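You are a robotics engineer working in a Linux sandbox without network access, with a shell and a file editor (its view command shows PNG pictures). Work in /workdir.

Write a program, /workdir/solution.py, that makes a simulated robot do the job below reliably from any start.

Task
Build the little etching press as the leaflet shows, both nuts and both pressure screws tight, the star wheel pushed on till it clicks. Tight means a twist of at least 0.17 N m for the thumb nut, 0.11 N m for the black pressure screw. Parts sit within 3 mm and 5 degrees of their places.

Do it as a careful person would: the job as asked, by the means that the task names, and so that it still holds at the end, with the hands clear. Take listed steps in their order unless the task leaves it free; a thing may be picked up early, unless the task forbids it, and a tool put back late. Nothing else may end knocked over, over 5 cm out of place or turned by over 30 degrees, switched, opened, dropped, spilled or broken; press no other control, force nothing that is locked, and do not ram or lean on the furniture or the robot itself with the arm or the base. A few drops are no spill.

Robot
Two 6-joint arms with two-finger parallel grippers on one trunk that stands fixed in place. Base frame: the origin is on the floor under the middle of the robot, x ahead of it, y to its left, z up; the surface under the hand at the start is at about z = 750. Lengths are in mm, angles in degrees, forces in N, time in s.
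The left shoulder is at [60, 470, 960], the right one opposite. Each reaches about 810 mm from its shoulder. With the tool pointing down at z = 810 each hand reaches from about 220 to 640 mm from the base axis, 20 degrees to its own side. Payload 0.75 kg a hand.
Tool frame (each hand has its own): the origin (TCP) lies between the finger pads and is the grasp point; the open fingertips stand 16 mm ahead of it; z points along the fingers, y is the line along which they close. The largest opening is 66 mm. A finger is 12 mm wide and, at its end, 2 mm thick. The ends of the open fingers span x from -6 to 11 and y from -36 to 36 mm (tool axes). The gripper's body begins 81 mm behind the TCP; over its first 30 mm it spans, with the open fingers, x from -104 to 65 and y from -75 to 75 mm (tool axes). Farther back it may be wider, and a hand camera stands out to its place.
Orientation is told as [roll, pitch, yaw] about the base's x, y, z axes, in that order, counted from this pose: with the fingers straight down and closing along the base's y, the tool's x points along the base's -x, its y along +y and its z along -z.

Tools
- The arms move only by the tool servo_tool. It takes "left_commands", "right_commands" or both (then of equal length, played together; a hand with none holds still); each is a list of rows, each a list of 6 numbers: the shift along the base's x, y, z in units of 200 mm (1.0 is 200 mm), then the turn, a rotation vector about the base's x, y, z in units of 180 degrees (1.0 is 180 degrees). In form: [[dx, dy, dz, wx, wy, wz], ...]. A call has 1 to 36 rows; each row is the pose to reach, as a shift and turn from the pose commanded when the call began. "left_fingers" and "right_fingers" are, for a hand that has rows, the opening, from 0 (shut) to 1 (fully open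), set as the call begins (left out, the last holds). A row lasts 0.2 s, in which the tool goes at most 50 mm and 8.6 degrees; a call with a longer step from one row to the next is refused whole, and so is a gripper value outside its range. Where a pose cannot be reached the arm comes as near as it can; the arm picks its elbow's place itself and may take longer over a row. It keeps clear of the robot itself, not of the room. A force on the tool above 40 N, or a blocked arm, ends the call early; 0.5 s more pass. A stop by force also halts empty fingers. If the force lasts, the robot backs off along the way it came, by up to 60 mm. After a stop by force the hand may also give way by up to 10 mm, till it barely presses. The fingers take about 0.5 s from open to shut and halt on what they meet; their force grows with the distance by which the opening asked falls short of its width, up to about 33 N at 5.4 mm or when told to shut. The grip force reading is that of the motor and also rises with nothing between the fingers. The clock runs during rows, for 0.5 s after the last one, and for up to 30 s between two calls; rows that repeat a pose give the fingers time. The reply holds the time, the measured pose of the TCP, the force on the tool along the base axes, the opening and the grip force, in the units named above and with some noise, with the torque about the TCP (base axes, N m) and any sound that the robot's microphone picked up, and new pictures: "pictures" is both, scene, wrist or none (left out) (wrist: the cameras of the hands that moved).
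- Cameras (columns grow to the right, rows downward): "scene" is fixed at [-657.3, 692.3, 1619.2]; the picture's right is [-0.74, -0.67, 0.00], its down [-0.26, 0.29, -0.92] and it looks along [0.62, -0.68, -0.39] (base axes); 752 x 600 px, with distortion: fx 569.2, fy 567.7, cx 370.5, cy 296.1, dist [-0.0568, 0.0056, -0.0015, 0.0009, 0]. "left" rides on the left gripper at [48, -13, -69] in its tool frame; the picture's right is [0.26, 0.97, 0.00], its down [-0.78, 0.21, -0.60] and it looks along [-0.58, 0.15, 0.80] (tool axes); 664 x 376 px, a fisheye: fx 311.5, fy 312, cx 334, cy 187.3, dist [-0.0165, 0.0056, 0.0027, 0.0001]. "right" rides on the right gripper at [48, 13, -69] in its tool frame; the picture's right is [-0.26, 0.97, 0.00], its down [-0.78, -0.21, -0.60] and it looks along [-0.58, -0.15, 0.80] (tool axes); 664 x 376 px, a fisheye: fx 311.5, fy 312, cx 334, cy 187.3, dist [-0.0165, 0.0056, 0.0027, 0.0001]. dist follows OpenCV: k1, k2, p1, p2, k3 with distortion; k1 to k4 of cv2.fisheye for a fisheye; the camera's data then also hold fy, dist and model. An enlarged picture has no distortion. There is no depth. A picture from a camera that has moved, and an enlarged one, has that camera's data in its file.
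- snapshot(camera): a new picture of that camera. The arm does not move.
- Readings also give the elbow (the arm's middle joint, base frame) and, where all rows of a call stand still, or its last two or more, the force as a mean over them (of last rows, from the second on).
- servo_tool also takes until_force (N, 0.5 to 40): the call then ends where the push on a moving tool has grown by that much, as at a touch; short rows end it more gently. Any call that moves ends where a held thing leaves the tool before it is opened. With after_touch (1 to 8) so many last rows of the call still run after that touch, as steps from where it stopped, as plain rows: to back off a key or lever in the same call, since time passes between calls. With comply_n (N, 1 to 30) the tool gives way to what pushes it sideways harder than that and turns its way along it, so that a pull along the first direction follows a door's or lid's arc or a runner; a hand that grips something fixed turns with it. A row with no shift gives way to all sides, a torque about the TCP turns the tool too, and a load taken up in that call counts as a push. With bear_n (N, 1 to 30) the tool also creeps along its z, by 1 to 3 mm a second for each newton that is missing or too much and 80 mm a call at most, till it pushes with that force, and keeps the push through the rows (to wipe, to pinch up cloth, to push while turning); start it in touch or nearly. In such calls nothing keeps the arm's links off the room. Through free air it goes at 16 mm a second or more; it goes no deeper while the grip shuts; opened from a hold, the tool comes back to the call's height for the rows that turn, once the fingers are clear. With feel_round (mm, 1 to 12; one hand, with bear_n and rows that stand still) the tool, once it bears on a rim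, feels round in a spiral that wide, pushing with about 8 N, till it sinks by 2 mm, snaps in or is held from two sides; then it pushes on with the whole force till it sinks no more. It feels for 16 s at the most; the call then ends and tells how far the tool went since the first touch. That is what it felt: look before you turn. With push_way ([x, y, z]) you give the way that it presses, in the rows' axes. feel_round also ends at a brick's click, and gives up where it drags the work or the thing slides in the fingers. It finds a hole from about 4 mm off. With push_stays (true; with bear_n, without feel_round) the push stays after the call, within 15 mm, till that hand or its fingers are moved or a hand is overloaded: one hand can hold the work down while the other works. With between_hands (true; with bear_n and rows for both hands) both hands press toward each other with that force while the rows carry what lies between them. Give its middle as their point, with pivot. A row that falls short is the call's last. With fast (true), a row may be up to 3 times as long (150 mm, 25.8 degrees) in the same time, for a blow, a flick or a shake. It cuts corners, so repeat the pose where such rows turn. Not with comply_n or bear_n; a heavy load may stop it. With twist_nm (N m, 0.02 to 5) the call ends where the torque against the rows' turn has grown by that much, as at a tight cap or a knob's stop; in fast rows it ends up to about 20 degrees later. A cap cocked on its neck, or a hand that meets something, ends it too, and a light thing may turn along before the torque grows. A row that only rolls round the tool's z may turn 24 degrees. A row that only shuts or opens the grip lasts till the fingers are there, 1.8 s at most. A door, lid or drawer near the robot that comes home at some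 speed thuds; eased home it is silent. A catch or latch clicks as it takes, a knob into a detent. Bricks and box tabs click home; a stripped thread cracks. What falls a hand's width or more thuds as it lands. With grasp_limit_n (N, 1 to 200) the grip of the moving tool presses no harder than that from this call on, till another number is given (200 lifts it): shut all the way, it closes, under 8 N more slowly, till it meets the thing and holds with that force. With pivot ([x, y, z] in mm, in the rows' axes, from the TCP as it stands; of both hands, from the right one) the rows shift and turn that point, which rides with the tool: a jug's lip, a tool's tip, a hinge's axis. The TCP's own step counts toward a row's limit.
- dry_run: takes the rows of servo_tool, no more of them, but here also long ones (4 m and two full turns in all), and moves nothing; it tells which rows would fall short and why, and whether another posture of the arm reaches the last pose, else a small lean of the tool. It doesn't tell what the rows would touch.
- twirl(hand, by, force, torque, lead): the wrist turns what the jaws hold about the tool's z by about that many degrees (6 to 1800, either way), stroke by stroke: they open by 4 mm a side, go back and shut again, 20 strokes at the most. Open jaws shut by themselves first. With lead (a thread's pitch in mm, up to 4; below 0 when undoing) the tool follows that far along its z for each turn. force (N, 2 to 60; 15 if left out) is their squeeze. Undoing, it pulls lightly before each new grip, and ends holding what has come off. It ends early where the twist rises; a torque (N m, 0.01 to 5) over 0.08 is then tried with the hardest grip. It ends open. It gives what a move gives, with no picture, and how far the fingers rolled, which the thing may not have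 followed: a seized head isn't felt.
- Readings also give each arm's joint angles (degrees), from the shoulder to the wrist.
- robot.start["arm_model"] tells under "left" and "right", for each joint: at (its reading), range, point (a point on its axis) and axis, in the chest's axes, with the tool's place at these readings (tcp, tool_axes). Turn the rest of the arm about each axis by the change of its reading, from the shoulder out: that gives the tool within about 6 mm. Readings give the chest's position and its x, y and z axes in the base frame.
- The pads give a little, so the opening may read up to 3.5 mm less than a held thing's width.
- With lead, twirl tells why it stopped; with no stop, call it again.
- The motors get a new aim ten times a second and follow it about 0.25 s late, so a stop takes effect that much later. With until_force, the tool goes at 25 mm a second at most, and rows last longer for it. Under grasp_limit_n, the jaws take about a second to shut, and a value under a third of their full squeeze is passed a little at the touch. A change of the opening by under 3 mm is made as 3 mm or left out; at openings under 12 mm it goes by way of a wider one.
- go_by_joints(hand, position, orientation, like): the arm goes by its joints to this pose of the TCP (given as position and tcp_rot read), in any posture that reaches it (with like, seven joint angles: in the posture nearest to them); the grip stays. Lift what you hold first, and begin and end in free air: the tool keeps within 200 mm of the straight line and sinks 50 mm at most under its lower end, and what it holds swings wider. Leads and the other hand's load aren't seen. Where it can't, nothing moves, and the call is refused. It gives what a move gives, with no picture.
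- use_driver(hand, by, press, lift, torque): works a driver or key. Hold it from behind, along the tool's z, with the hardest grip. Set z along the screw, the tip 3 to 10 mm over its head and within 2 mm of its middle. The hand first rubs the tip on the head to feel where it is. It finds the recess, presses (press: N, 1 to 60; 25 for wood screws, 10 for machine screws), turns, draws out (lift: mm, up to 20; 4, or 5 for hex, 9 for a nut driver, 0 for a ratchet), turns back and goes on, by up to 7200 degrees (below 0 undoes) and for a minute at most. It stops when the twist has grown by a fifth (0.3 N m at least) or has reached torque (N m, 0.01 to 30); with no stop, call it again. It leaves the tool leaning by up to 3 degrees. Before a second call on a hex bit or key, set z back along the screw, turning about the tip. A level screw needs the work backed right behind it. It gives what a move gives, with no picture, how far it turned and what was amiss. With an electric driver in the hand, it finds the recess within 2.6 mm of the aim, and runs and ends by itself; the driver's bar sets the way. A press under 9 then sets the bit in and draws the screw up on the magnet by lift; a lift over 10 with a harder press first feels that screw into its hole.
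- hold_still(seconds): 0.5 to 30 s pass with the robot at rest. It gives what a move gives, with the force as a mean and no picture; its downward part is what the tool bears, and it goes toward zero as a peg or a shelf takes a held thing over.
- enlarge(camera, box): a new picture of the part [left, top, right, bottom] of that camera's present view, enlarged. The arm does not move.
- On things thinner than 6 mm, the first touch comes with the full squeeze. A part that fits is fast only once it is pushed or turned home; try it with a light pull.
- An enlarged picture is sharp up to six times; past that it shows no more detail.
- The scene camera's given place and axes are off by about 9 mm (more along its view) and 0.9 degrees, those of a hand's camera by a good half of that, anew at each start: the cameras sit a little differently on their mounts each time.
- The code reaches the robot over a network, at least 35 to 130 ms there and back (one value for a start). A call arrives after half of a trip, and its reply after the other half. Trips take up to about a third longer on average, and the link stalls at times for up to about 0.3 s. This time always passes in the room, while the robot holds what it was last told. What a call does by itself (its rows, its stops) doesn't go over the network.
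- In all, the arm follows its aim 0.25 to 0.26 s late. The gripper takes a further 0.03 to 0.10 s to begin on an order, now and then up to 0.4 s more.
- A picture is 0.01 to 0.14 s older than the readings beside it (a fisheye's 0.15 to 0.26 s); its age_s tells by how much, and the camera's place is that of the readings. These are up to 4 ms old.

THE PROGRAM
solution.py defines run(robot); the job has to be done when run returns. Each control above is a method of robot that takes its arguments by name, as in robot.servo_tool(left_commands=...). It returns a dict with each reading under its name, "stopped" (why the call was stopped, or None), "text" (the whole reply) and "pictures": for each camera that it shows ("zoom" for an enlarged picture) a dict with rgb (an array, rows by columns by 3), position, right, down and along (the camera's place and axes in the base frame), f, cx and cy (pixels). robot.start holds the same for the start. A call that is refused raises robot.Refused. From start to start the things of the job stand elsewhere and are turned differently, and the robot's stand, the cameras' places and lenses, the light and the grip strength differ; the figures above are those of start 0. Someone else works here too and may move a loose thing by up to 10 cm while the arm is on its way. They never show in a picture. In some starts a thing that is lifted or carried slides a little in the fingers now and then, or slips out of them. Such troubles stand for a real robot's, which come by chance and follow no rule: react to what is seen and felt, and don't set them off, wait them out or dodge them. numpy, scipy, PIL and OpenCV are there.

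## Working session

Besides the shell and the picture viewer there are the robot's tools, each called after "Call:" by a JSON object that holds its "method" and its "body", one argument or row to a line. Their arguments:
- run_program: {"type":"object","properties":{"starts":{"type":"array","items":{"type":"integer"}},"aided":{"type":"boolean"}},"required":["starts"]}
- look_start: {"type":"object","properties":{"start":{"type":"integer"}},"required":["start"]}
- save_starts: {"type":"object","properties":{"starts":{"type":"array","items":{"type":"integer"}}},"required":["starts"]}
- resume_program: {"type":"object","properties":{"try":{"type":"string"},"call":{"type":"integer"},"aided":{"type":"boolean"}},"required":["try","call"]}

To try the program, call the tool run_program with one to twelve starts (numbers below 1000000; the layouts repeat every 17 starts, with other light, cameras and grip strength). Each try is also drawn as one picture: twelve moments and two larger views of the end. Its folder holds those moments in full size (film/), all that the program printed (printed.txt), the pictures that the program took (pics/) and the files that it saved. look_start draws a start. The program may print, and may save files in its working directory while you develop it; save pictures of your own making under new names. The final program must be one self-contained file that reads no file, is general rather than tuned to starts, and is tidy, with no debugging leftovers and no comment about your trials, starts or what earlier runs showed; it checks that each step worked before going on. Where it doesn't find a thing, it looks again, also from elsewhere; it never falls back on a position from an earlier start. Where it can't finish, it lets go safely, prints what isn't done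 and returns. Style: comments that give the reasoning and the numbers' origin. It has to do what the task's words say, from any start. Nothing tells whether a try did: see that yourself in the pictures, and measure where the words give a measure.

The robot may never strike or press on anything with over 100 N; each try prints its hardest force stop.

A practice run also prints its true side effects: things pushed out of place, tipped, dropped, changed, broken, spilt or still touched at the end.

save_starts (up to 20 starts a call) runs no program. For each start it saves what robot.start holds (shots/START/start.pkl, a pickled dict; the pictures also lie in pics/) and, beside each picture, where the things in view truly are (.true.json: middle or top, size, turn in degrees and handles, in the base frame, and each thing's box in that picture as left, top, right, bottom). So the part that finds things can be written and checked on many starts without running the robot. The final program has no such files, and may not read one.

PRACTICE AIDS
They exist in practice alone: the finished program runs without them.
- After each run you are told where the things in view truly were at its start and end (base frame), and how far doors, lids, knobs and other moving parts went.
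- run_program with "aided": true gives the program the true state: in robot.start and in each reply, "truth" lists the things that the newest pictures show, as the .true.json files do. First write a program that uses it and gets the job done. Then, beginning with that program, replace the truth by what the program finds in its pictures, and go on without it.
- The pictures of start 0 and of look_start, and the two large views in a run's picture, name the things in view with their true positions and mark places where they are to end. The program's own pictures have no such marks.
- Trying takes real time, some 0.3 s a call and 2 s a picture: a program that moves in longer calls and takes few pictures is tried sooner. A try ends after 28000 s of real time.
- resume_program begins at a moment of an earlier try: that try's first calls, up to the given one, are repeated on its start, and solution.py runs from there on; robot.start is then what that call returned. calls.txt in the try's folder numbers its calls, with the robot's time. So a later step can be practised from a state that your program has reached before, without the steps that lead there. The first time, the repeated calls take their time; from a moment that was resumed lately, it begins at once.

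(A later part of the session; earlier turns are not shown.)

```bash
cd /workdir; cat src/10_geometry.py src/40_arm.py
```

```text
import numpy as np
import cv2
from scipy.ndimage import gaussian_filter1d
from scipy.spatial import ConvexHull
from scipy.spatial.transform import Rotation

cv2.setNumThreads(1)

# ---------------------------------------------------------------------------------------------
# Poses are 4 x 4 matrices, in mm and degrees; most helpers also take stacks of them.
# ---------------------------------------------------------------------------------------------
X, Y, Z = np.eye(3)
SAME = np.eye(4)


def length(v):
    return np.linalg.norm(v, axis=-1)


def unit(v):
    v = np.asarray(v, float)
    return v / np.maximum(length(v), 1e-12)[..., None]


def pose(p=(0, 0, 0), R=np.eye(3)):
    p, R = np.asarray(p, float), np.asarray(R, float)
    T = np.zeros(np.broadcast_shapes(p.shape[:-1], R.shape[:-2]) + (4, 4))
    T[..., :3, :3], T[..., :3, 3], T[..., 3, 3] = R, p, 1
    return T


def turn(axis, degrees):
    K = np.cross(np.eye(3), unit(axis)[..., None, :])
    a = np.radians(degrees)[..., None, None]
    return pose(R=np.eye(3) + np.sin(a) * K + (1 - np.cos(a)) * K @ K)


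def inv(T):
    R = np.swapaxes(T[..., :3, :3], -1, -2)
    return pose(-(R @ T[..., :3, 3:])[..., 0], R)


def at(T, P):
    """The points P, given in the axes of T."""
    P = np.asarray(P, float)
    if P.ndim == 1:
        return T[..., :3, :3] @ P + T[..., :3, 3]
    return P @ np.swapaxes(T[..., :3, :3], -1, -2) + T[..., None, :3, 3]


def step(x):
    """The pose of six numbers: a shift and a rotation vector."""
    x = np.asarray(x, float)
    return pose(x[..., :3]) @ turn(x[..., 3:], length(x[..., 3:]))


def as_step(T):
    w = Rotation.from_matrix(T[..., :3, :3].reshape(-1, 3, 3)).as_rotvec(degrees=True)
    return np.concatenate([T[..., :3, 3], w.reshape(T.shape[:-2] + (3,))], -1)


def angle(a, b):
    return np.degrees(np.arccos(np.clip((unit(a) * unit(b)).sum(-1), -1, 1)))


def grid(xs, ys, zs):
    return [(x, y, z) for x in xs for y in ys for z in zs]


def between(a, b, pitch):
    """Points from a to b, both included, at most pitch apart."""
    a, b = np.asarray(a, float), np.asarray(b, float)
    return np.linspace(a, b, int(length(b - a) / pitch) + 2)


# ---------------------------------------------------------------------------------------------
# Solid models, built of convex pieces.
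# ---------------------------------------------------------------------------------------------
def loft(bottom, top):
    """The corners and edges of the solid between two outlines."""
    n = len(bottom)
    edges = [e for i in range(n) for e in ((i, (i + 1) % n), (n + i, n + (i + 1) % n), (i, n + i))]
    return np.vstack([bottom, top]).astype(float), edges


def prism(outline, axis, lo, hi):
    outline = np.array(outline, float)
    return loft(np.insert(outline, axis, lo, 1), np.insert(outline, axis, hi, 1))


def box(x0, x1, y0, y1, z0, z1):
    return prism([(x0, y0), (x1, y0), (x1, y1), (x0, y1)], 2, z0, z1)


def lathe(profile, T=SAME):
    """The cones of a turned part from its (z, radius) profile."""
    return [(T, *a, *b) for a, b in zip(profile, profile[1:]) if b[0] > a[0]]


def circle(centre, r, n, T=SAME):
    a = np.arange(n) * 2 * np.pi / n
    out = np.c_[np.cos(a), np.sin(a), 0 * a]
    return at(T, centre + r * out), np.cross(Z, out) @ T[:3, :3].T


class Shape:
    """A solid that can tell what it hides and which of its edges an eye sees."""
    SKEW = np.array([.36, .48, .8])     # any direction that no edge has

    def __init__(self, prisms=(), cones=(), balls=(), rings=(), lines=(), pitch=1.0):
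        self.cones, self.balls, self.pitch = cones, balls, pitch
        self.bodies = [V for V, _ in prisms]
        self.bodies += [np.vstack([circle(z0 * Z, r0, 16, T)[0], circle(z1 * Z, r1, 16, T)[0]])
                        for T, z0, r0, z1, r1 in cones]
        self.bodies += [np.vstack([circle(c + r * np.sin(a) * Z, r * np.cos(a), 8)[0]
                                   for a in (-1.2, -.45, .45, 1.2)]) for c, r in balls]
        self.corners = np.vstack(self.bodies)
        self.middle = (self.corners.min(0) + self.corners.max(0)) / 2
        self.radius = length(self.corners - self.middle).max()
        planes = [np.unique(ConvexHull(V).equations.round(6), axis=0) for V in self.bodies]
        self.planes = np.vstack(planes).astype(np.float32)
        self.first = np.cumsum([0] + [len(p) for p in planes[:-1]])

        pieces = [self.line(V[i], V[j]) for V, edges in prisms for i, j in edges]
        if pieces:
            # Where two pieces meet flush, half or all of a small ring round the seam is solid: no edge.
            P, D = map(np.vstack, zip(*pieces))
            u = unit(np.cross(D, self.SKEW))
            solid = sum(self.holds(P + .15 * (np.cos(a) * u + np.sin(a) * np.cross(D, u))).astype(int)
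                        for a in np.arange(24) * np.pi / 12 + .05)
            keep = (np.abs(solid - 12) > 1) & (solid < 23)
            pieces = [(P[keep], D[keep])]
        pieces += [self.line(*np.array(ends, float)) for ends in lines]
        rims = {(id(T), z, r): (z * Z, r, T) for T, z0, r0, z1, r1 in cones for z, r in ((z0, r0), (z1, r1))}
        for centre, r, T in list(rims.values()) + [(np.array(c, float), r, SAME) for c, r in rings]:
            pieces.append(circle(centre, r, max(int(2 * np.pi * r / pitch), 12), T))
        self.P, self.D = map(np.vstack, zip(*pieces))
        self.sketches = {}

    def line(self, a, b):
        n = max(int(round(length(b - a) / self.pitch)), 1)
        return a + np.outer((np.arange(n) + .5) / n, b - a), np.tile(unit(b - a), (n, 1))

    def holds(self, P, grow=0.):
        heights = P.astype(np.float32) @ self.planes[:, :3].T + self.planes[:, 3]
        return (np.maximum.reduceat(heights, self.first, axis=1) < grow).any(1)

    def hides(self, P, eye, grow=-.08):
        """Which lines of sight from the eye to the points P pass through the solid."""
        normals, offsets = self.planes[:, :3], self.planes[:, 3] - np.float32(grow)
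        s, e = P.astype(np.float32) @ normals.T + offsets, normals @ eye.astype(np.float32) + offsets
        with np.errstate(divide='ignore', invalid='ignore'):
            t = s / (s - e)
        enter = np.maximum.reduceat(np.where(s > 0, np.where(e > 0, 2, t), 0), self.first, axis=1)
        leave = np.minimum.reduceat(np.where((s <= 0) & (e > 0), t, 1), self.first, axis=1)
        return (enter < leave).any(1)

    def edges(self, eye):
        """Points and directions of the edges and outlines that the eye sees."""
        pieces = [(self.P, self.D)]
        for T, z0, r0, z1, r1 in self.cones:
            e = at(inv(T), eye)
            c = (r0 + (r1 - r0) / (z1 - z0) * (e[2] - z0)) / max(np.hypot(e[0], e[1]), 1e-6)
            if abs(c) < .98:
                for a in np.arctan2(e[1], e[0]) + np.arccos(c) * np.array([1, -1]):
                    out = np.array([np.cos(a), np.sin(a), 0])
                    pieces.append(self.line(*at(T, [r0 * out + z0 * Z, r1 * out + z1 * Z])))
        for c, r in self.balls:
            w, k = unit(eye - c), r / length(eye - c)
            u = unit(np.cross(w, self.SKEW))
            pieces.append(circle(r * k * Z, r * np.sqrt(1 - k * k), 24, pose(c, np.c_[u, np.cross(w, u), w])))
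        P, D = map(np.vstack, zip(*pieces))
        seen = ~self.hides(P, eye)
        return P[seen], D[seen]

    def sketch(self, eye):
        """Some 70 of those edge points, kept for directions about 12 degrees apart: for quick searches."""
        key = tuple(np.round(unit(eye - self.middle) * 5).astype(int))
        if key not in self.sketches:
            P, D = self.edges(self.middle + 250 * unit(np.array(key) + .1))
            pick = np.linspace(0, len(P) - 1, 70).astype(int)
            self.sketches[key] = P[pick], D[pick]
        return self.sketches[key]


# ---------------------------------------------------------------------------------------------
# One arm. Joint angles q: shoulder azimuth, upper arm from the upright, elbow bend, forearm roll,
# wrist bend, tool roll. Link lengths and ranges follow from robot.start["arm_model"].
# ---------------------------------------------------------------------------------------------
UPPER_ARM, FOREARM, TOOL = 305.94, 300., 199.7
OPEN = 66.
DOWN = turn(Y, 180)                 # the tool at roll, pitch and yaw 0
# Some degrees inside the joints' ranges, and 10 degrees off the stretched elbow and straight wrist.
LOWEST = np.array([-120, -45, 10, -160, 12, -168])
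HIGHEST = np.array([120, 79, 152, 160, 120, 168])
# Friction holds each joint this far short of its aim; weight draws it this far per N m.
PLAY = np.array([.22, .68, .48, .14, .28, .36])
SAG = np.array([0, .17, .18, .8, .35, 0])
# How far the arm may differ from what the motors tell: its foot (6), each joint's zero (6) and the
# camera's mount (6). The foot's values also take up the first, rough sight of the frame.
ARM_DOUBT = np.array([40, 40, 20, 1, 1, 8, .01, 1.2, 1.2, 5, 4, 4, 5, 5, 12, .6, .6, .6])


def links(q):
    """The poses of the six links, counted from the shoulder."""
    T, poses = SAME, []
    for j, (axis, reach) in enumerate(((Z, 0), (Y, 0), (Y, UPPER_ARM), (Z, FOREARM), (Y, 0), (Z, 0))):
        T = T @ pose(reach * Z) @ turn(axis, q[..., j])
        poses.append(T)
    return poses


def forward(q):
    return links(q)[-1] @ pose(TOOL * Z)


def inverse(T):
    """Joint angles with the elbow up; where T is too far, the elbow comes out straight."""
    wrist = T[..., :3, 3] - TOOL * T[..., :3, 2]
    far = length(wrist)
    bend = np.arccos(np.clip((far ** 2 - UPPER_ARM ** 2 - FOREARM ** 2) / (2 * UPPER_ARM * FOREARM), -1, 1))
    lean = np.arccos(wrist[..., 2] / far) - np.arctan2(FOREARM * np.sin(bend), UPPER_ARM + FOREARM * np.cos(bend))
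    q = np.degrees([np.arctan2(wrist[..., 1], wrist[..., 0]), lean, bend])
    M = turn(Y, -q[1] - q[2]) @ turn(Z, -q[0]) @ T
    rest = [np.arctan2(M[..., 1, 2], M[..., 0, 2]), np.arccos(np.clip(M[..., 2, 2], -1, 1)),
            np.arctan2(M[..., 2, 1], -M[..., 2, 0])]
    return np.stack([*q, *np.degrees(rest)], -1)


def sag(q):
    """Degrees by which the links' weight draws each joint; the masses (kg) are rough estimates."""
    L = links(q)
    masses = [(1, .8, .7 * UPPER_ARM), (2, .4, .35 * FOREARM), (3, .4, -.15 * FOREARM), (5, .67, 92)]
    torque = np.zeros(np.shape(q))
    for j, axis in enumerate((2, 1, 1, 2, 1, 2)):
        for link, mass, out in masses:
            if link >= j:
                lever = at(L[link], out * Z) - L[j][..., :3, 3]
                torque[..., j] += (np.cross(lever, -.00981 * mass * Z) * L[j][..., :3, axis]).sum(-1)
    return SAG * torque


def reachable(q, slack=0):
    return ((q > LOWEST - slack) & (q < HIGHEST + slack)).all(-1)


def paced(a, b, pace):
    """Rows from one posture to another, at pace mm or 8 degrees a row, easing in and out."""
    dense = between(a, b, 1.5)
    d = as_step(inv(forward(dense[:-1])) @ forward(dense[1:]))
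    time = np.r_[0, np.cumsum(np.maximum(length(d[:, :3]) / pace, length(d[:, 3:]) / 8) + 1e-9)]
    n = int(time[-1] + 2.2)
    speeds = np.minimum(1, np.minimum(np.arange(n) + 1, np.arange(n, 0, -1) - .5) / 2)
    ticks = np.cumsum(speeds) / speeds.sum() * time[-1]
    return np.stack([np.interp(ticks, time, column) for column in dense.T], 1)


class Trouble(Exception):
    """A step did not go as planned."""


class Arm:
    """Turns true tool poses into commands and readings into true poses.

    The motors' readings are off by several degrees, but in a steady way: a fixed error of the arm's
    foot, of each joint's zero and of the camera's mount. These are solved from sights of the frame."""

    def __init__(self, robot, name):
        self.robot, self.name = robot, name
        start = robot.start
        self.shoulder = pose(np.add(start['arm_model'][name]['point'][1], np.round(start['chest position'])))
        self.read(start)
        self.lens = Picture(start['pictures'][name])
        self.told_mount = inv(self.told) @ self.lens.told
        self.skin = hand_skin(self.told_mount[:3, 3])
        self.told_foot = pose((-500, 0, -760)) @ self.shoulder      # a guess until the frame is found
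        self.sights = []
        self.errors, self.doubt = np.zeros(18), np.diag(ARM_DOUBT ** 2)
        self.aim, self.anchored = self.told, False      # the commanded pose, and whether it is sure
        self.bias, self.side = np.zeros(6), np.zeros(6)
        self.opening, self.held, self.cast = OPEN, None, np.ones(3)

    def read(self, reply):
        self.reply = reply
        rot = Rotation.from_euler('xyz', reply[self.name + '_tcp_rot'], degrees=True).as_matrix()
        self.told = pose(reply[self.name + '_position'], rot) @ DOWN
        self.q = inverse(inv(self.shoulder) @ self.told)
        self.width = reply[self.name + '_grip_width']

    # ----- true poses
    def tool(self, q=None, errors=None):
        e = self.errors if errors is None else errors
        return self.told_foot @ step(e[..., :6]) @ forward((self.q if q is None else q) + e[..., 6:12])

    def mount(self, errors=None):
        return self.told_mount @ step((self.errors if errors is None else errors)[..., 12:])

    def camera(self, q=None, errors=None):
        return self.tool(q, errors) @ self.mount(errors)

    def joints(self, T):
        q = inverse(inv(self.told_foot @ step(self.errors[:6])) @ T)
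        return np.where(q[..., 2:3] > 1, q - self.errors[6:12], 0)      # 0 is never reachable

    def camera_slopes(self, q):
        """How the frame's pose in the camera's axes changes with each error, for a stack of postures."""
        nudged = self.camera(q[:, None], self.errors + .01 * np.eye(18))
        return np.swapaxes(as_step(nudged @ inv(self.camera(q))[:, None]), 1, 2) / .01

    def calibrate(self, picture, fit):
        """Takes one more sight of the frame into the estimate of the arm's errors."""
        floor = np.diag(np.square([.1, .1, .1, .03, .03, .03]))        # the readings' rounding
        self.sights.append((picture.q, inv(fit.T) @ picture.camera, np.linalg.inv(np.linalg.inv(fit.weight) + floor)))
        q, cameras, weights = map(np.array, zip(*self.sights))
        prior = np.diag(ARM_DOUBT ** -2.)
        for round_ in range(8):
            miss, J = as_step(cameras @ inv(self.camera(q))), self.camera_slopes(q)
            odd = np.einsum('ni,nij,nj->n', miss, weights, miss) * (round_ > 2)
            W = weights / (1 + odd / 30)[:, None, None]                # a false sight counts little
            self.doubt = np.linalg.inv(prior + np.einsum('nia,nij,njb->ab', J, W, J))
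            self.errors = self.errors + self.doubt @ (np.einsum('nia,nij,nj->a', J, W, miss) - prior @ self.errors)

    # ----- pictures
    def picture(self, data, mask_fingers=True):
        picture = Picture(data)
        picture.q = inverse(inv(self.shoulder) @ picture.told @ inv(self.told_mount))
        picture.camera, picture.cast = self.camera(picture.q), self.cast
        if mask_fingers:
            mask = np.zeros(picture.rgb.shape[:2], np.uint8)
            for piece in finger_pieces(self.width):
                P = at(inv(self.mount()), skin([piece], 8))
                uv = picture.project(P[P[:, 2] > 5])
                cv2.fillConvexPoly(mask, cv2.convexHull(np.clip(uv, -9000, 9000).astype(np.int32)), 1)
            rim = 2 * int(picture.f[0] / 110) + 1       # about 0.7 mm more at the fingertips
            picture.fingers = cv2.dilate(mask, np.ones((rim, rim))) > 0
        return picture

    def snapshot(self):
        return self.picture(self.robot.snapshot(camera=self.name)['pictures'][self.name])

    def zoom(self, middle, radius, mask_fingers=True):
        """An enlarged picture of the ball round that point."""
        P = at(inv(self.camera()), middle)
        half = np.clip(self.lens.f[0] * radius / length(P), 32, self.lens.size[1] / 2 - 1)
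        uv = np.clip(self.lens.project(P), half, self.lens.size - half)
        reply = self.robot.enlarge(camera=self.name, box=[int(v) for v in (*(uv - half), *(uv + half))])
        return self.picture(reply['pictures']['zoom'], mask_fingers)

    def look(self, shape, T):
        """The sharpest picture that holds all of the shape."""
        middle = at(T, shape.middle)
        if shape.radius + 8 > .5 * length(middle - self.camera()[:3, 3]):
            return self.snapshot()
        return self.zoom(middle, shape.radius + 14)

    # ----- moving
    def anchor(self):
        """Rows count from the commanded pose, which no reply tells; this makes it known. Free air only."""
        T = self.shoulder @ forward(self.q - sag(self.q))
        rot = Rotation.from_matrix((T @ DOWN)[:3, :3]).as_euler('xyz', degrees=True)
        self.read(self.robot.go_by_joints(hand=self.name, position=T[:3, 3].tolist(), orientation=rot.tolist()))
        self.aim, self.anchored = T, True
        self.bias, self.side = np.zeros(6), np.zeros(6)

    def aims(self, path):
        """The commands that take the joints along the path: each leads its joint by the play."""
        here, side, sides = self.q, self.side, []
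        for q in path:
            moves = abs(q - here) > .04
            here, side = np.where(moves, q, here), np.where(moves, np.sign(q - here), side)
            sides.append(side)
        return self.shoulder @ forward(path - sag(path) + self.bias + PLAY * np.array(sides)), side

    def rows(self, aims):
        turns = as_step(aims @ inv(self.aim))[:, 3:]
        for before, w in zip(turns, turns[1:]):     # past half a turn, count on instead of jumping back
            w -= 360 * unit(w) * (length(w - before) > 180)
        return np.c_[(aims[:, :3, 3] - self.aim[:3, 3]) / 200, turns / 180].round(6).tolist()

    def send(self, aims, **options):
        self.read(self.robot.servo_tool(**{self.name + '_commands': self.rows(aims)}, **options))
        self.aim = aims[-1]
        if self.reply['stopped']:
            self.aim, self.anchored = self.shoulder @ forward(self.q - sag(self.q)), False
            self.bias, self.side = np.zeros(6), np.zeros(6)
            raise Trouble(f"the {self.name} arm was stopped: {self.reply['stopped']}")

    def follow(self, path, rest=0, learn=0., **options):
        """Goes along a path of joint angles, one row each, and rests for some rows: the soft joints
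        take a second to come to a stand. In free air, the share `learn` of what they then miss is
        added to their aims from there on."""
        aims, self.side = self.aims(np.array([*path] + [path[-1]] * rest))
        rows = []
        for a, b in zip([self.aim, *aims], aims):       # taking up the play can make a row too long
            d = as_step(inv(a) @ b)
            n = int(max(length(d[:3]) / 49, length(d[3:]) / 8.5)) + 1
            rows += [a @ step(d * k / n) for k in range(1, n + 1)]
        while rows:
            n = np.argmax(np.r_[length(np.array(self.rows(np.array(rows[:36])))[:, 3:]) > .9, True])
            self.send(np.array(rows[:n]), **options)
            rows = rows[n:]
        self.bias = self.bias + learn * np.clip(path[-1] - self.q, -1.5, 1.5)

    def glide(self, T, pace=6., rest=1, learn=0., **options):
        """A slow move in a straight line, at pace mm a row."""
        here = self.tool()
        d = as_step(inv(here) @ T)
        n = int(max(length(d[:3]) / pace, length(d[3:]) / 4)) + 1
        path = self.joints(here @ step(np.outer(np.arange(1, n + 1) / n, d)))
        if not reachable(path, 4).all() or abs(path[0] - self.q).max() > 45:
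            raise Trouble(f'the {self.name} arm cannot reach that far')
        self.follow(path, rest, learn, **options)

    def set_fingers(self, opening, **options):
        self.opening = opening
        self.send(self.aim[None], **{self.name + '_fingers': float(np.clip(opening / OPEN, 0, 1))}, **options)
```

```bash
cd /workdir; cat src/30_models.py src/50_site.py
```

```text
# ---------------------------------------------------------------------------------------------
# The press and the hand. All sizes were measured by fitting these models to close-up pictures.
# The world's axes are those of the press frame: the origin lies in the middle of its
# underside, x runs along the rollers away from the nameplate, y along the bed, z up.
# ---------------------------------------------------------------------------------------------
CHEEK, NOTCH, STUD = 39, 72, 21     # x of the cheeks' middles; y of the guides' notches, of the studs


def frame_shape():
    half_cheek = [[(10.4, 8), (29, 8), (29, 105), (12.4, 105), (10.4, 103)],        # post
                  [(29, 8), (67.7, 8), (67.7, 38.3), (66, 40), (29, 40)],           # rail
                  [(67.7, 8), (76.3, 8), (76.3, 31), (67.7, 31)],                   # under the notch
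                  [(76.3, 8), (92, 8), (86, 40), (78, 40), (76.3, 38.3)]]           # end
    prisms, studs = [box(-55, 55, -95, 95, 0, 8)], []
    for x in (-CHEEK, CHEEK):
        prisms += [box(x - 6, x + 6, -10.4, 10.4, 8, 12)]
        prisms += [prism(np.array(o) * [side, 1], 0, x - 6, x + 6) for o in half_cheek for side in (-1, 1)]
        studs += lathe([(105, 3), (125, 3), (126, 2)], pose((x, -STUD * np.sign(x), 0)))
    plate = [(-45.1, 32, 17.3), (-45.1, 64, 17.3), (-45.1, 64, 29.4), (-45.1, 32, 29.4)]
    return Shape(prisms, studs, lines=list(zip(plate, np.roll(plate, 1, 0))), pitch=2.5)


FRAME = frame_shape()

BOARD = (-220, 112, -410, 412)      # the frame is fixed on this board: x from, x to, y from, y to
BOARD_TOP, TABLE_TOP = -5., -15.    # the frame stands on a 5 mm pad, and the board is 10 mm thick
LEAFLET = Shape([prism([(143, -15), (400, -15), (400, 330), (225, 330)], 1, -215, 215)], pitch=200)


def ground(P):
    """The level under these points: the board, or the table round it."""
    x, y = P[..., 0], P[..., 1]
    return np.where((x > BOARD[0]) & (x < BOARD[1]) & (y > BOARD[2]) & (y < BOARD[3]), BOARD_TOP, TABLE_TOP)


# A finger's cross sections (z, x from, x to, y from, y to), y counted from half the opening.
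FINGER = [(16, -2.5, 8, 0, 1.5), (-20, -15.5, 15, 3.5, 17.6), (-42, -27, 26, 5.5, 27), (-68, -22, 22, 7, 27)]
FINGERTIP = np.array([2.5, 0, 16])


def finger_pieces(opening):
    pieces = []
    for side in (1, -1):
        rings = [[(x, side * (opening / 2 + y), z) for x, y in ((x0, y0), (x1, y0), (x1, y1), (x0, y1))]
                 for z, x0, x1, y0, y1 in FINGER]
        pieces += [loft(a, b) for a, b in zip(rings, rings[1:])]
    return pieces


def skin(pieces, pitch):
    """Points over the sides of lofted pieces."""
    points = []
    for V, _ in pieces:
        n = len(V) // 2
        for ring in np.linspace(V[:n], V[n:], int(length(V[n:] - V[:n]).max() / pitch) + 2):
            points += [between(a, b, pitch)[1:] for a, b in zip(ring, np.roll(ring, 1, 0))]
    return np.vstack(points)


TIP_SKIN, ROOT_SKIN = skin(finger_pieces(0)[:1], 4.5), skin(finger_pieces(0)[1:3], 10)


def hand_skin(*cameras):
    """Points over the rest of the hand: the fingers' rail, the housing beside it, the camera's cube
    round each of its possible places, and the wrist."""
    cube = np.c_[np.min(cameras, 0) - (15, 15, 20), np.max(cameras, 0) + (15, 15, 10)].ravel()
    boxes = [(-22, 22, -75, 75, -95, -67), (-104, -24, -23, 23, -130, -81), cube]
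    fronts = [grid(np.arange(x0 + 11, x1, 13), np.arange(y0 + 11, y1, 13), [z1]) for x0, x1, y0, y1, _, z1 in boxes]
    return np.vstack([skin([box(*b) for b in boxes], 13), *fronts, skin([box(-35, 35, -35, 35, -230, -95)], 24)])


def both_fingers(points, opening):
    points = points + opening / 2 * Y
    return np.vstack([points, points * [1, -1, 1]])


def pinches(points, closing, leans, depth):
    """Tool poses in a part's axes. The fingers close along that axis and their tips pass the point by
    depth; at lean 0 they point along -z. The camera may be on either side."""
    grips = []
    for point in points:
        for lean in leans:
            for y in (closing, -closing):
                R = turn(closing, lean) @ pose(R=np.c_[np.cross(y, -Z), y, -Z])
                grips.append(pose(point) @ R @ pose(depth * Z - FINGERTIP))
    return np.array(grips)


class Kind:
    """A kind of part.

    rests: for each way it can lie, the turn from its own axes and the yaw after which that repeats;
    alike: turns that leave it as it is; holds: (width, tool poses) for each way to take it, surest first;
    colour, tinted: points within the solid that show in that colour; squeeze: the grip's limit in N;
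    stand: the height and shape of what the kit holds it on; sure: the least score of a true fit."""

    def __init__(self, name, count, shape, colour, tinted, rests, alike, holds=(), squeeze=200, stand=(0, None),
                 sure=.5):
        self.name, self.count, self.shape, self.squeeze, self.sure = name, count, shape, squeeze, sure
        self.colour, self.tinted, (self.raised, self.stand) = colour, np.array(tinted, float), stand
        self.alike, self.round = np.array(alike), len(alike) > 4
        self.rests = [(pose(-at(R, shape.middle) * [1, 1, 0] - at(R, shape.corners)[:, 2].min() * Z) @ R, period)
                      for R, period in rests]
        if holds:
            self.grips = np.vstack([grips for _, grips in holds])
            self.widths, self.risks = np.vstack([[(w, 1.5 * k)] * len(grips) for k, (w, grips) in enumerate(holds)]).T
            free = [not shape.holds(P, 8).any() for P in at(self.grips, hand_skin((48, 0, -69)))]
            self.grips, self.widths, self.risks = self.grips[free], self.widths[free], self.risks[free]

    def lying(self, pitch, steady=False):
        """Its poses on a level at the origin, at yaws this far apart; steady ones rest squarely."""
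        return np.vstack([turn(Z, np.arange(0, period, pitch)) @ T for T, period in self.rests
                          if not steady or abs(T[2, :3]).max() > .999])


def block_shape(flange, core):
    """A bearing block: a core with a V seat, 20 x 12.8, between two flanges that straddle a cheek."""
    flanges = [prism(np.array(flange) * [side, 1], 1, -14, 14) for side in (-1, 1)]
    halves = [prism(np.array(core[0]) * [side, 1], 0, -6.35, 6.35) for side in (-1, 1)]
    return Shape(flanges + halves + [box(-6.35, 6.35, -4.3, 4.3, *core[1])], pitch=.8)


def roller_shape(half, shaft=None):
    """A roller along z from the profile of its half; the long shaft points to -z."""
    other = [(-z, r) for z, r in half[::-1]]
    if shaft:
        other[:2] = [(z - shaft + half[-1][0], r) for z, r in other[:2]]
    return Shape(cones=lathe(other + half), pitch=1.5)


def slab(a, b, h, top, bottom, **details):
    """A plate of half sizes a and b and height h, with bevels at its top and bottom."""
    rings = [[(x * (a - c), y * (b - c), z) for x, y in ((-1, -1), (1, -1), (1, 1), (-1, 1))]
             for c, z in ((bottom, 0), (0, bottom), (0, h - top), (top, h))]
    return Shape([loft(p, q) for p, q in zip(rings, rings[1:]) if p != q], **details)


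def cradle(r):
    return 7, Shape([box(r / 2, r + 7, -r - 2, r + 2, z - 4, z + 4) for z in (-20, 20)], pitch=20)


def plinth(a, b):
    return 9, Shape([box(4 - a, a - 4, 4 - b, b - 4, -9, 0)], pitch=20)


def star_shape():
    cones, balls = lathe([(0, 10.5), (34.6, 10.5), (36, 9.1)]), []
    for R in turn(Z, np.arange(0, 360, 90)):
        cones += lathe([(10.5, 2.5), (37, 2.5)], pose(9 * Z) @ R @ turn(Y, 90))
        balls.append((at(R, (43.3, 0, 9)), 6.4))
    return Shape(cones=cones, balls=balls, pitch=1.2)


SPINS, HALF_TURN = turn(Z, np.arange(0, 360, 15)), [SAME, turn(Z, 180)]
ON_SIDE, ON_END, UPSIDE_DOWN = turn(Y, 90), turn(X, 90), turn(X, 180)
ALL_ROUND, FROM_ABOVE, ACROSS = np.arange(-180, 180, 7.5), np.arange(-67.5, 68, 7.5), np.arange(45, 136, 7.5)
ON_FLANGE = np.arange(-56, -39, 2)      # a block taken by one flange lets the hand lean toward a far slot
ROLLER = [(26.5, 15), (28, 13.5), (28, 5), (34, 5), (34, 10), (44, 10), (44, 5), (45.2, 5), (46, 4.2)]
AXIS = grid([0], [0], [-24, -12, 0, 12, 24])
BLOCK_RESTS = [(SAME, 180), (UPSIDE_DOWN, 180), (ON_SIDE, 360), (ON_END, 360)]
BOTH_WAYS = np.vstack([SPINS, UPSIDE_DOWN @ SPINS])

SHORT = Kind('short bearing block', 2,
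             block_shape([(6.4, 1), (7.4, 0), (9.4, 0), (9.4, 9), (8.4, 10), (7.4, 10), (6.4, 9)],
                         ([(4.3, 0), (10, 0), (10, 11.7), (4.3, 6)], (0, 6))),
             'brass', grid([-8, 0, 8], [-8, 0, 8], [4]), BLOCK_RESTS, HALF_TURN,
             [(18.8, pinches([(0, 0, 6)], X, ALL_ROUND, 2)), (28, pinches([(0, 0, 6)], Y, ALL_ROUND[::2], 4)),
              (28, pinches([(-8.3, 0, 5.2)], Y, ON_FLANGE, 0))])
TALL = Kind('tall bearing block', 2,
            block_shape([(6.4, 4.2), (7.6, 3), (9.4, 3), (9.4, 26), (7.6, 26), (6.4, 24.8)],
                        ([(4.3, 26), (10, 26), (10, 0), (4.3, 5.7)], (5.7, 26))),
            'red', grid([-7, 7], [-8, 8], [8, 15, 22]), BLOCK_RESTS, HALF_TURN,
            [(18.8, pinches([(0, 0, 18)], X, ALL_ROUND, 2)), (28, pinches([(0, 0, 15)], Y, ALL_ROUND[::2], 6)),
             (28, pinches([(-8.3, 0, 17)], Y, ON_FLANGE, 0))])
LOWER = Kind('lower roller', 1, roller_shape(ROLLER), 'pale', AXIS, [(ON_SIDE, 180)], BOTH_WAYS,
             [(30, pinches([(0, 0, 0)], Y, ACROSS, 6))], stand=cradle(15))
UPPER = Kind('long-shafted roller', 1, roller_shape(ROLLER, 67), 'pale', AXIS, [(ON_SIDE, 360)], SPINS,
             [(30, pinches([(0, 0, 0)], Y, ACROSS, 6))], stand=cradle(15))
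GUIDE = Kind('guide roller', 2, roller_shape([(30.1, 8), (31.6, 6.5), (31.6, 4), (44.5, 4), (45, 3.5)]),
             'pale', AXIS, [(ON_SIDE, 180)], BOTH_WAYS, [(16, pinches([(0, 0, 0)], Y, ACROSS, 4))], stand=cradle(8))
BED = Kind('bed', 1, slab(29, 100, 8, .5, .5, pitch=2), 'pale', grid([-20, 20], [-80, -40, 0, 40, 80], [7]),
           [(SAME, 180)], HALF_TURN, [(58, pinches([(0, 0, 4.5)], X, FROM_ABOVE, 1.5))], stand=plinth(29, 100), sure=.65)
FELT = Kind('felt', 1, slab(27, 55.2, 5, .5, .5, pitch=2), 'pale', grid([-20, 20], [-45, -20, 0, 20, 45], [4]),
            [(SAME, 180)], HALF_TURN, [(54, pinches([(0, 43, 2.5)], X, FROM_ABOVE, 1.5))], squeeze=6,
            stand=plinth(27, 55), sure=.65)
CROSSHEAD = Kind('crosshead', 1,
                 slab(48.1, 29, 8, 1, 0,
                      rings=[((s * CHEEK, y, 8), r) for s in (-1, 1) for y, r in ((-s * STUD, 3.5), (0, 4.25))]),
                 'green', grid([-25, 0, 25], [-20, 0, 20], [7]), [(SAME, 180)], HALF_TURN,
                 [(58, pinches([(0, 0, 4.5)], Y, FROM_ABOVE, 1.5))], stand=plinth(48, 29))
NUT = Kind('thumb nut', 2,
           Shape(cones=lathe([(0, 7.5), (4, 7.5), (4, 12.32), (14, 12.32)]),
                 rings=[((0, 0, 0), 3.5), ((0, 0, 14), 3.5)], pitch=.8),
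           'brass', circle(10 * Z, 8, 8)[0], [(SAME, 1), (UPSIDE_DOWN, 1), (ON_SIDE, 360)], SPINS,
           [(25, pinches([(0, 0, 9.5)], Y, ALL_ROUND, 3))], sure=.45)
SCREW = Kind('pressure screw', 2,
             Shape(cones=lathe([(0, 2.5), (1.4, 3.9), (10.9, 3.9), (10.9, 6), (13.9, 6), (13.9, 4), (35.9, 4),
                                (35.9, 13.75), (47, 13.75), (49, 11.8)]), pitch=.8),
             'black', [*circle(42 * Z, 8, 4)[0], *grid([0], [0], [6, 12, 20, 28])],
             [(ON_SIDE, 360), (UPSIDE_DOWN, 1), (turn(Y, 74), 360)], SPINS,
             [(27.5, pinches([(0, 0, 42.5)], Y, ALL_ROUND, 3))], sure=.52)
STAR = Kind('star wheel', 1, star_shape(), 'red', circle(9 * Z, 43.3, 4)[0], [(SAME, 90)], SPINS,
            [(21, pinches([(0, 0, 26)], Y, FROM_ABOVE, 5))])
BUSH = Kind('wooden bush', 2, Shape(cones=lathe([(0, 13), (16, 13)]), rings=[((0, 0, 16), 4.5)], pitch=.8),
            'wood', circle(14 * Z, 9, 8)[0], [(SAME, 1)], SPINS)
KINDS = [UPPER, LOWER, GUIDE, BED, FELT, CROSSHEAD, STAR, SCREW, TALL, NUT, SHORT, BUSH]


# ---------------------------------------------------------------------------------------------
# What stands where, and paths that keep clear of it.
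# ---------------------------------------------------------------------------------------------
class Site:
    """A map of the greatest height at each millimetre: all obstacles count as solid down to the table."""
    CORNER, SIZE = np.array([-500, -850]), np.array([900, 1700])

    def __init__(self, solids):
        self.heights = np.full(self.SIZE, TABLE_TOP, np.float32)
        x0, x1, y0, y1 = BOARD - np.repeat(self.CORNER, 2)
        self.heights[x0:x1, y0:y1] = BOARD_TOP
        self.widened = {}
        for shape, T in solids:
            for body, planes in zip(shape.bodies, np.split(shape.planes, shape.first[1:])):
                self.add(at(T, body), planes @ inv(T))

    def add(self, corners, planes):
        lo = np.clip(np.floor(corners[:, :2].min(0) - self.CORNER), 0, self.SIZE - 1).astype(int)
        hi = np.clip(np.ceil(corners[:, :2].max(0) - self.CORNER) + 1, 1, self.SIZE).astype(int)
        x, y = np.ogrid[lo[0]:hi[0], lo[1]:hi[1]]
        top, bottom = corners[:, 2].max(), corners[:, 2].min()
        for a, b, c, d in planes:
            room = .3 - (a * (x + self.CORNER[0]) + b * (y + self.CORNER[1]) + d)
            if c > -1e-3:
                top = np.minimum(top, room / max(c, 1e-3))
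            else:
                bottom = np.maximum(bottom, room / c)
        patch = self.heights[lo[0]:hi[0], lo[1]:hi[1]]
        np.maximum(patch, np.where(top >= bottom, top, TABLE_TOP), out=patch)

    def over(self, P, margin):
        """How high the points are over the highest thing within margin mm of them."""
        if margin not in self.widened:
            self.widened[margin] = cv2.dilate(self.heights, np.ones((2 * margin + 1,) * 2)).astype(np.float16)
        i = np.clip(P[..., 0] + (.5 - self.CORNER[0]), 0, self.SIZE[0] - 1).astype(np.int32)
        j = np.clip(P[..., 1] + (.5 - self.CORNER[1]), 0, self.SIZE[1] - 1).astype(np.int32)
        return P[..., 2] - self.widened[margin][i, j]

    def room(self, arm, tools, opening, carried=None, wide=False, least=0):
        """By how much each tool pose could sink before the hand comes too near to something: within a
        millimetre at the fingertips for careful moves; quick ones stray by up to a centimetre. Below
        `least` the answer is not worked out fully."""
        tips, roots = both_fingers(TIP_SKIN, opening), both_fingers(ROOT_SKIN, opening)
        groups = [(arm.skin, 6, 3), (tips, 1, 0), (roots, 4, 2)] + [(carried, 1, 0)] * (carried is not None)
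        room = np.full(len(tools), np.inf)
        for some in (slice(0, None, 13), slice(None)):
            for points, margin, height in groups:
                left = np.flatnonzero(room > least)
                for i in np.array_split(left, len(left) // 300 + 1):
                    P = at(tools[i], points[some])
                    over = self.over(P, margin + 10 * wide) - height - 12 * wide
                    if wide:        # also over the tallest loose part, wherever someone may have put it
                        over = np.minimum(over, P[..., 2] - 44)
                    room[i] = np.minimum(room[i], over.min(1))
        return room

    def clears(self, arm, q, wide):
        """Which postures keep the hand clear, with its present opening and load."""
        carried = arm.held and at(arm.held.grip, arm.held.kind.shape.P[::3])
        return self.room(arm, arm.tool(q), arm.opening, carried, wide) > 0


def strain(q):
    """A cost that keeps postures away from the joints' ends, the stretched elbow and the straight wrist."""
    near = np.maximum(0, 1 - np.minimum(q - LOWEST, HIGHEST - q) / [10, 9, 15, 25, 18, 25])
    return np.where(reachable(q), (2 * near ** 2).sum(-1), np.inf)


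def effort(a, b):
    """About the seconds that a move between two postures takes."""
    return (np.abs(a - b) / [25, 25, 35, 40, 40, 40]).max(-1)


def find_way(arm, site, goal):
    """Rows from here to the goal: slowly up, quickly across, slowly down. Up means tipping the upper
    arm back, which lifts the hand even at full stretch."""
    def clear(a, b, wide):
        return site.clears(arm, between(a, b, 1.2 if wide else .5)[1:], wide).all()

    def tops(q):
        """The postures over q that have room all round, as far as the way up is free."""
        found = []
        for lift in (0, 2, 4, 7, 10, 14, 19, 26):
            top = np.maximum(q - lift * np.eye(6)[1], np.minimum(LOWEST, q))
            if site.clears(arm, top[None], True)[0]:
                if not found and lift and not clear(q, top, False):
                    break
                found.append((lift, top))
        return found

    downs = tops(goal)
    pairs = [(i + j, a, b) for i, a in tops(arm.q) for j, b in downs]
    for _, a, b in sorted(pairs, key=lambda pair: pair[0]):
        if clear(a, b, True):
            legs = [paced(*leg) for leg in ((arm.q, a, 24), (a, b, 42), (b, goal, 20)) if any(leg[0] != leg[1])]
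            return np.vstack(legs + [goal])
    return None


def travel(arm, site, goal, **options):
    """A move through free air. False where there is no way or the robot itself is in it."""
    path = find_way(arm, site, goal)
    if path is None:
        note('no way', arm.q, goal)  # DEV
        return False
    if not arm.anchored and site.clears(arm, arm.q[None], True)[0]:
        arm.anchor()
    trial = arm.rows(arm.aims(path)[0][::-1][::len(path) // 36 + 1][::-1])
    text = arm.robot.dry_run(**{arm.name + '_commands': trial})['text']
    if 'every row' not in text:
        note('dry run refuses', arm.q, goal, len(trial), text)  # DEV
        return False
    arm.bias = arm.bias * .5
    arm.follow(path, rest=4, learn=.7, **options)
    return True


def views(arm, site, target, distances, lowest=45, count=500):
    """Postures that show the target between the open fingers, from at least `lowest` degrees up."""
    random = np.random.default_rng(int(arm.reply['t'] * 10))
    spin, roll = random.uniform(-180, 180, (2, count))
    slant = np.degrees(np.arccos(random.uniform(np.sin(np.radians(lowest)), 1, count)))
    # The fingers take up the picture's lower half, so the target is put 8 degrees above its middle.
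    cameras = pose(target) @ turn(Z, spin) @ turn(Y, 180 - slant) @ turn(Z, roll) \
        @ pose(-random.uniform(*distances, count)[:, None] * Z) @ turn(X, -8)
    q = arm.joints(cameras @ inv(arm.mount()))
    q = q[strain(q) < 1]
    return q[site.clears(arm, q, True)]


def travel_to_best(arm, site, postures, costs):
    for i in np.argsort(costs + effort(postures, arm.q) + strain(postures))[:8]:
        if travel(arm, site, postures[i]):
            return True
    return False


def park(arm, site):
    """Takes the hand up and out to its own side, where the other arm never comes."""
    side = np.sign(arm.shoulder[1, 3])
    if side * arm.q[0] < 5 or arm.q[1] > 5:
        travel_to_best(arm, site, np.array([[side * a, -5, 100, 0, 80, r] for a in (10, 25) for r in (0, arm.q[5])]), 0)


# ---------------------------------------------------------------------------------------------
# Finding the frame, and calibrating an arm on it.
# ---------------------------------------------------------------------------------------------
def green_patches(picture):
    """The middles of green patches on the table that are large enough for the frame, largest first."""
    mask = cv2.morphologyEx(picture.colour('green').astype(np.uint8), cv2.MORPH_OPEN, np.ones((5, 5)))
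    _, _, stats, centres = cv2.connectedComponentsWithStats(mask)
    spots = picture.on_plane(centres[1:], 30)
    areas = stats[1:, 4] * (length(spots - picture.camera[:3, 3]) / picture.f[0]) ** 2
    return [spots[i] for i in np.argsort(-areas) if areas[i] > 4000 and length(spots[i] - picture.camera[:3, 3]) < 750]


def match_frame(picture, poses, within):
    """The fit of the frame that starts from one of these poses, if there is a sure one."""
    fits = []
    for T in [poses[0], *slide(FRAME, poses, picture, within)[1][:5]]:
        for span in (4, 10):
            fit = Fit(FRAME, T, [picture], [20, 20, 20, 6, 6, 6], span)
            fits.append(Fit(FRAME, fit.T, [picture], [20, 20, 20, 6, 6, 6], 2.5))
        best = max(fits, key=lambda fit: fit.score)
        if best.score > .72:
            break
    note('frame', len(poses), [round(float(f.score), 2) for f in fits], best.count, as_step(best.T))  # DEV
    return best if best.score > .62 and best.count > 500 else None


def find_frame(arm, site):
    """Looks for the frame and makes it the origin of this arm's world."""
    random = np.random.default_rng(0)
    for y in (0, 200, -200, 0, 350, -350):
        spot = np.array([0, y, 30.])
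        for _ in range(3):
            q = views(arm, site, spot, (300, 380), 40, 1500)
            q = q[at(arm.tool(q), arm.skin)[..., 0].max(1) < max(spot[0], -50) + 70]     # short of the leaflet
            if not travel_to_best(arm, site, q, angle(arm.camera(q)[:, :3, 0], Y) / 20):
                break
            picture = arm.snapshot()
            patches = green_patches(picture)
            if not patches:
                break
            spot = patches[0]
            # The hand may be tilted by several degrees; the nameplate faces the robot more or less.
            poses = pose(spot) @ step(random.normal(size=(200, 6)) * [0, 0, 10, 4, 4, 10]) @ pose(-30 * Z)
            fit = match_frame(picture, poses, 40)
            if fit:
                yaw = np.degrees(np.arctan2(fit.T[1, 0], fit.T[0, 0]))
                move = inv(pose(fit.T[:3, 3] * [1, 1, 0]) @ turn(Z, yaw * (abs(yaw) > 12)))
                arm.told_foot, picture.camera, fit.T = move @ arm.told_foot, move @ picture.camera, move @ fit.T
                arm.calibrate(picture, fit)
                return
    raise Trouble(f'the {arm.name} hand cannot find the press frame')


def calibrate(arm, site):
    """Looks at the frame from the postures that tell most about the arm's errors. Nine such sights
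    leave about 0.3 mm of doubt."""
    random = np.random.default_rng(0)
    noise = np.diag(np.square([.2, .2, .3, .08, .08, .06]))
    grey = np.array(grid(range(-130, 101, 15), range(-170, 171, 15), [BOARD_TOP]))     # the board tells the cast
    tried, casts = [arm.q], []
    while len(arm.sights) < 9 and len(tried) < 20:
        rough = len(arm.sights) < 3
        q = views(arm, site, FRAME.middle - 15 * Z, (290, 400) if rough else (215, 380), 42, 2000)
        q = q[at(arm.tool(q), np.vstack([arm.skin, FINGERTIP]))[..., 2].min(1) > (185 if rough else 145)]
        J = arm.camera_slopes(q)
        gain = np.linalg.slogdet(np.eye(6) + J @ arm.doubt @ np.swapaxes(J, 1, 2) @ np.linalg.inv(noise))[1]
        again = np.exp(-effort(q[:, None], np.array(tried)) ** 2).sum(1)
        moved = len(q) and travel_to_best(arm, site, q, 5 * again - 2.5 * gain / (gain.std() + 1e-9))
        tried.append(arm.q)
        if moved:
            picture = arm.zoom(FRAME.middle - 15 * Z, 125)
            J = arm.camera_slopes(picture.q[None])[0]
            guesses = np.vstack([np.zeros(6), random.multivariate_normal(np.zeros(6), J @ arm.doubt @ J.T, 80)])
            fit = match_frame(picture, step(guesses), abs(guesses).max())
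            if fit:
                arm.calibrate(picture, fit)
                uv = picture.pixels(grey[~FRAME.hides(grey, picture.camera[:3, 3])])
                casts += list(picture.sample(picture.blurred(2), uv[picture.shows(uv)]) + 1)
    if len(arm.sights) < 6:
        raise Trouble(f'the {arm.name} hand sees the frame too seldom to be calibrated')
    arm.skin = hand_skin(arm.told_mount[:3, 3], arm.mount()[:3, 3])
    arm.cast = np.median(casts / np.mean(casts, 1, keepdims=True), 0)
```

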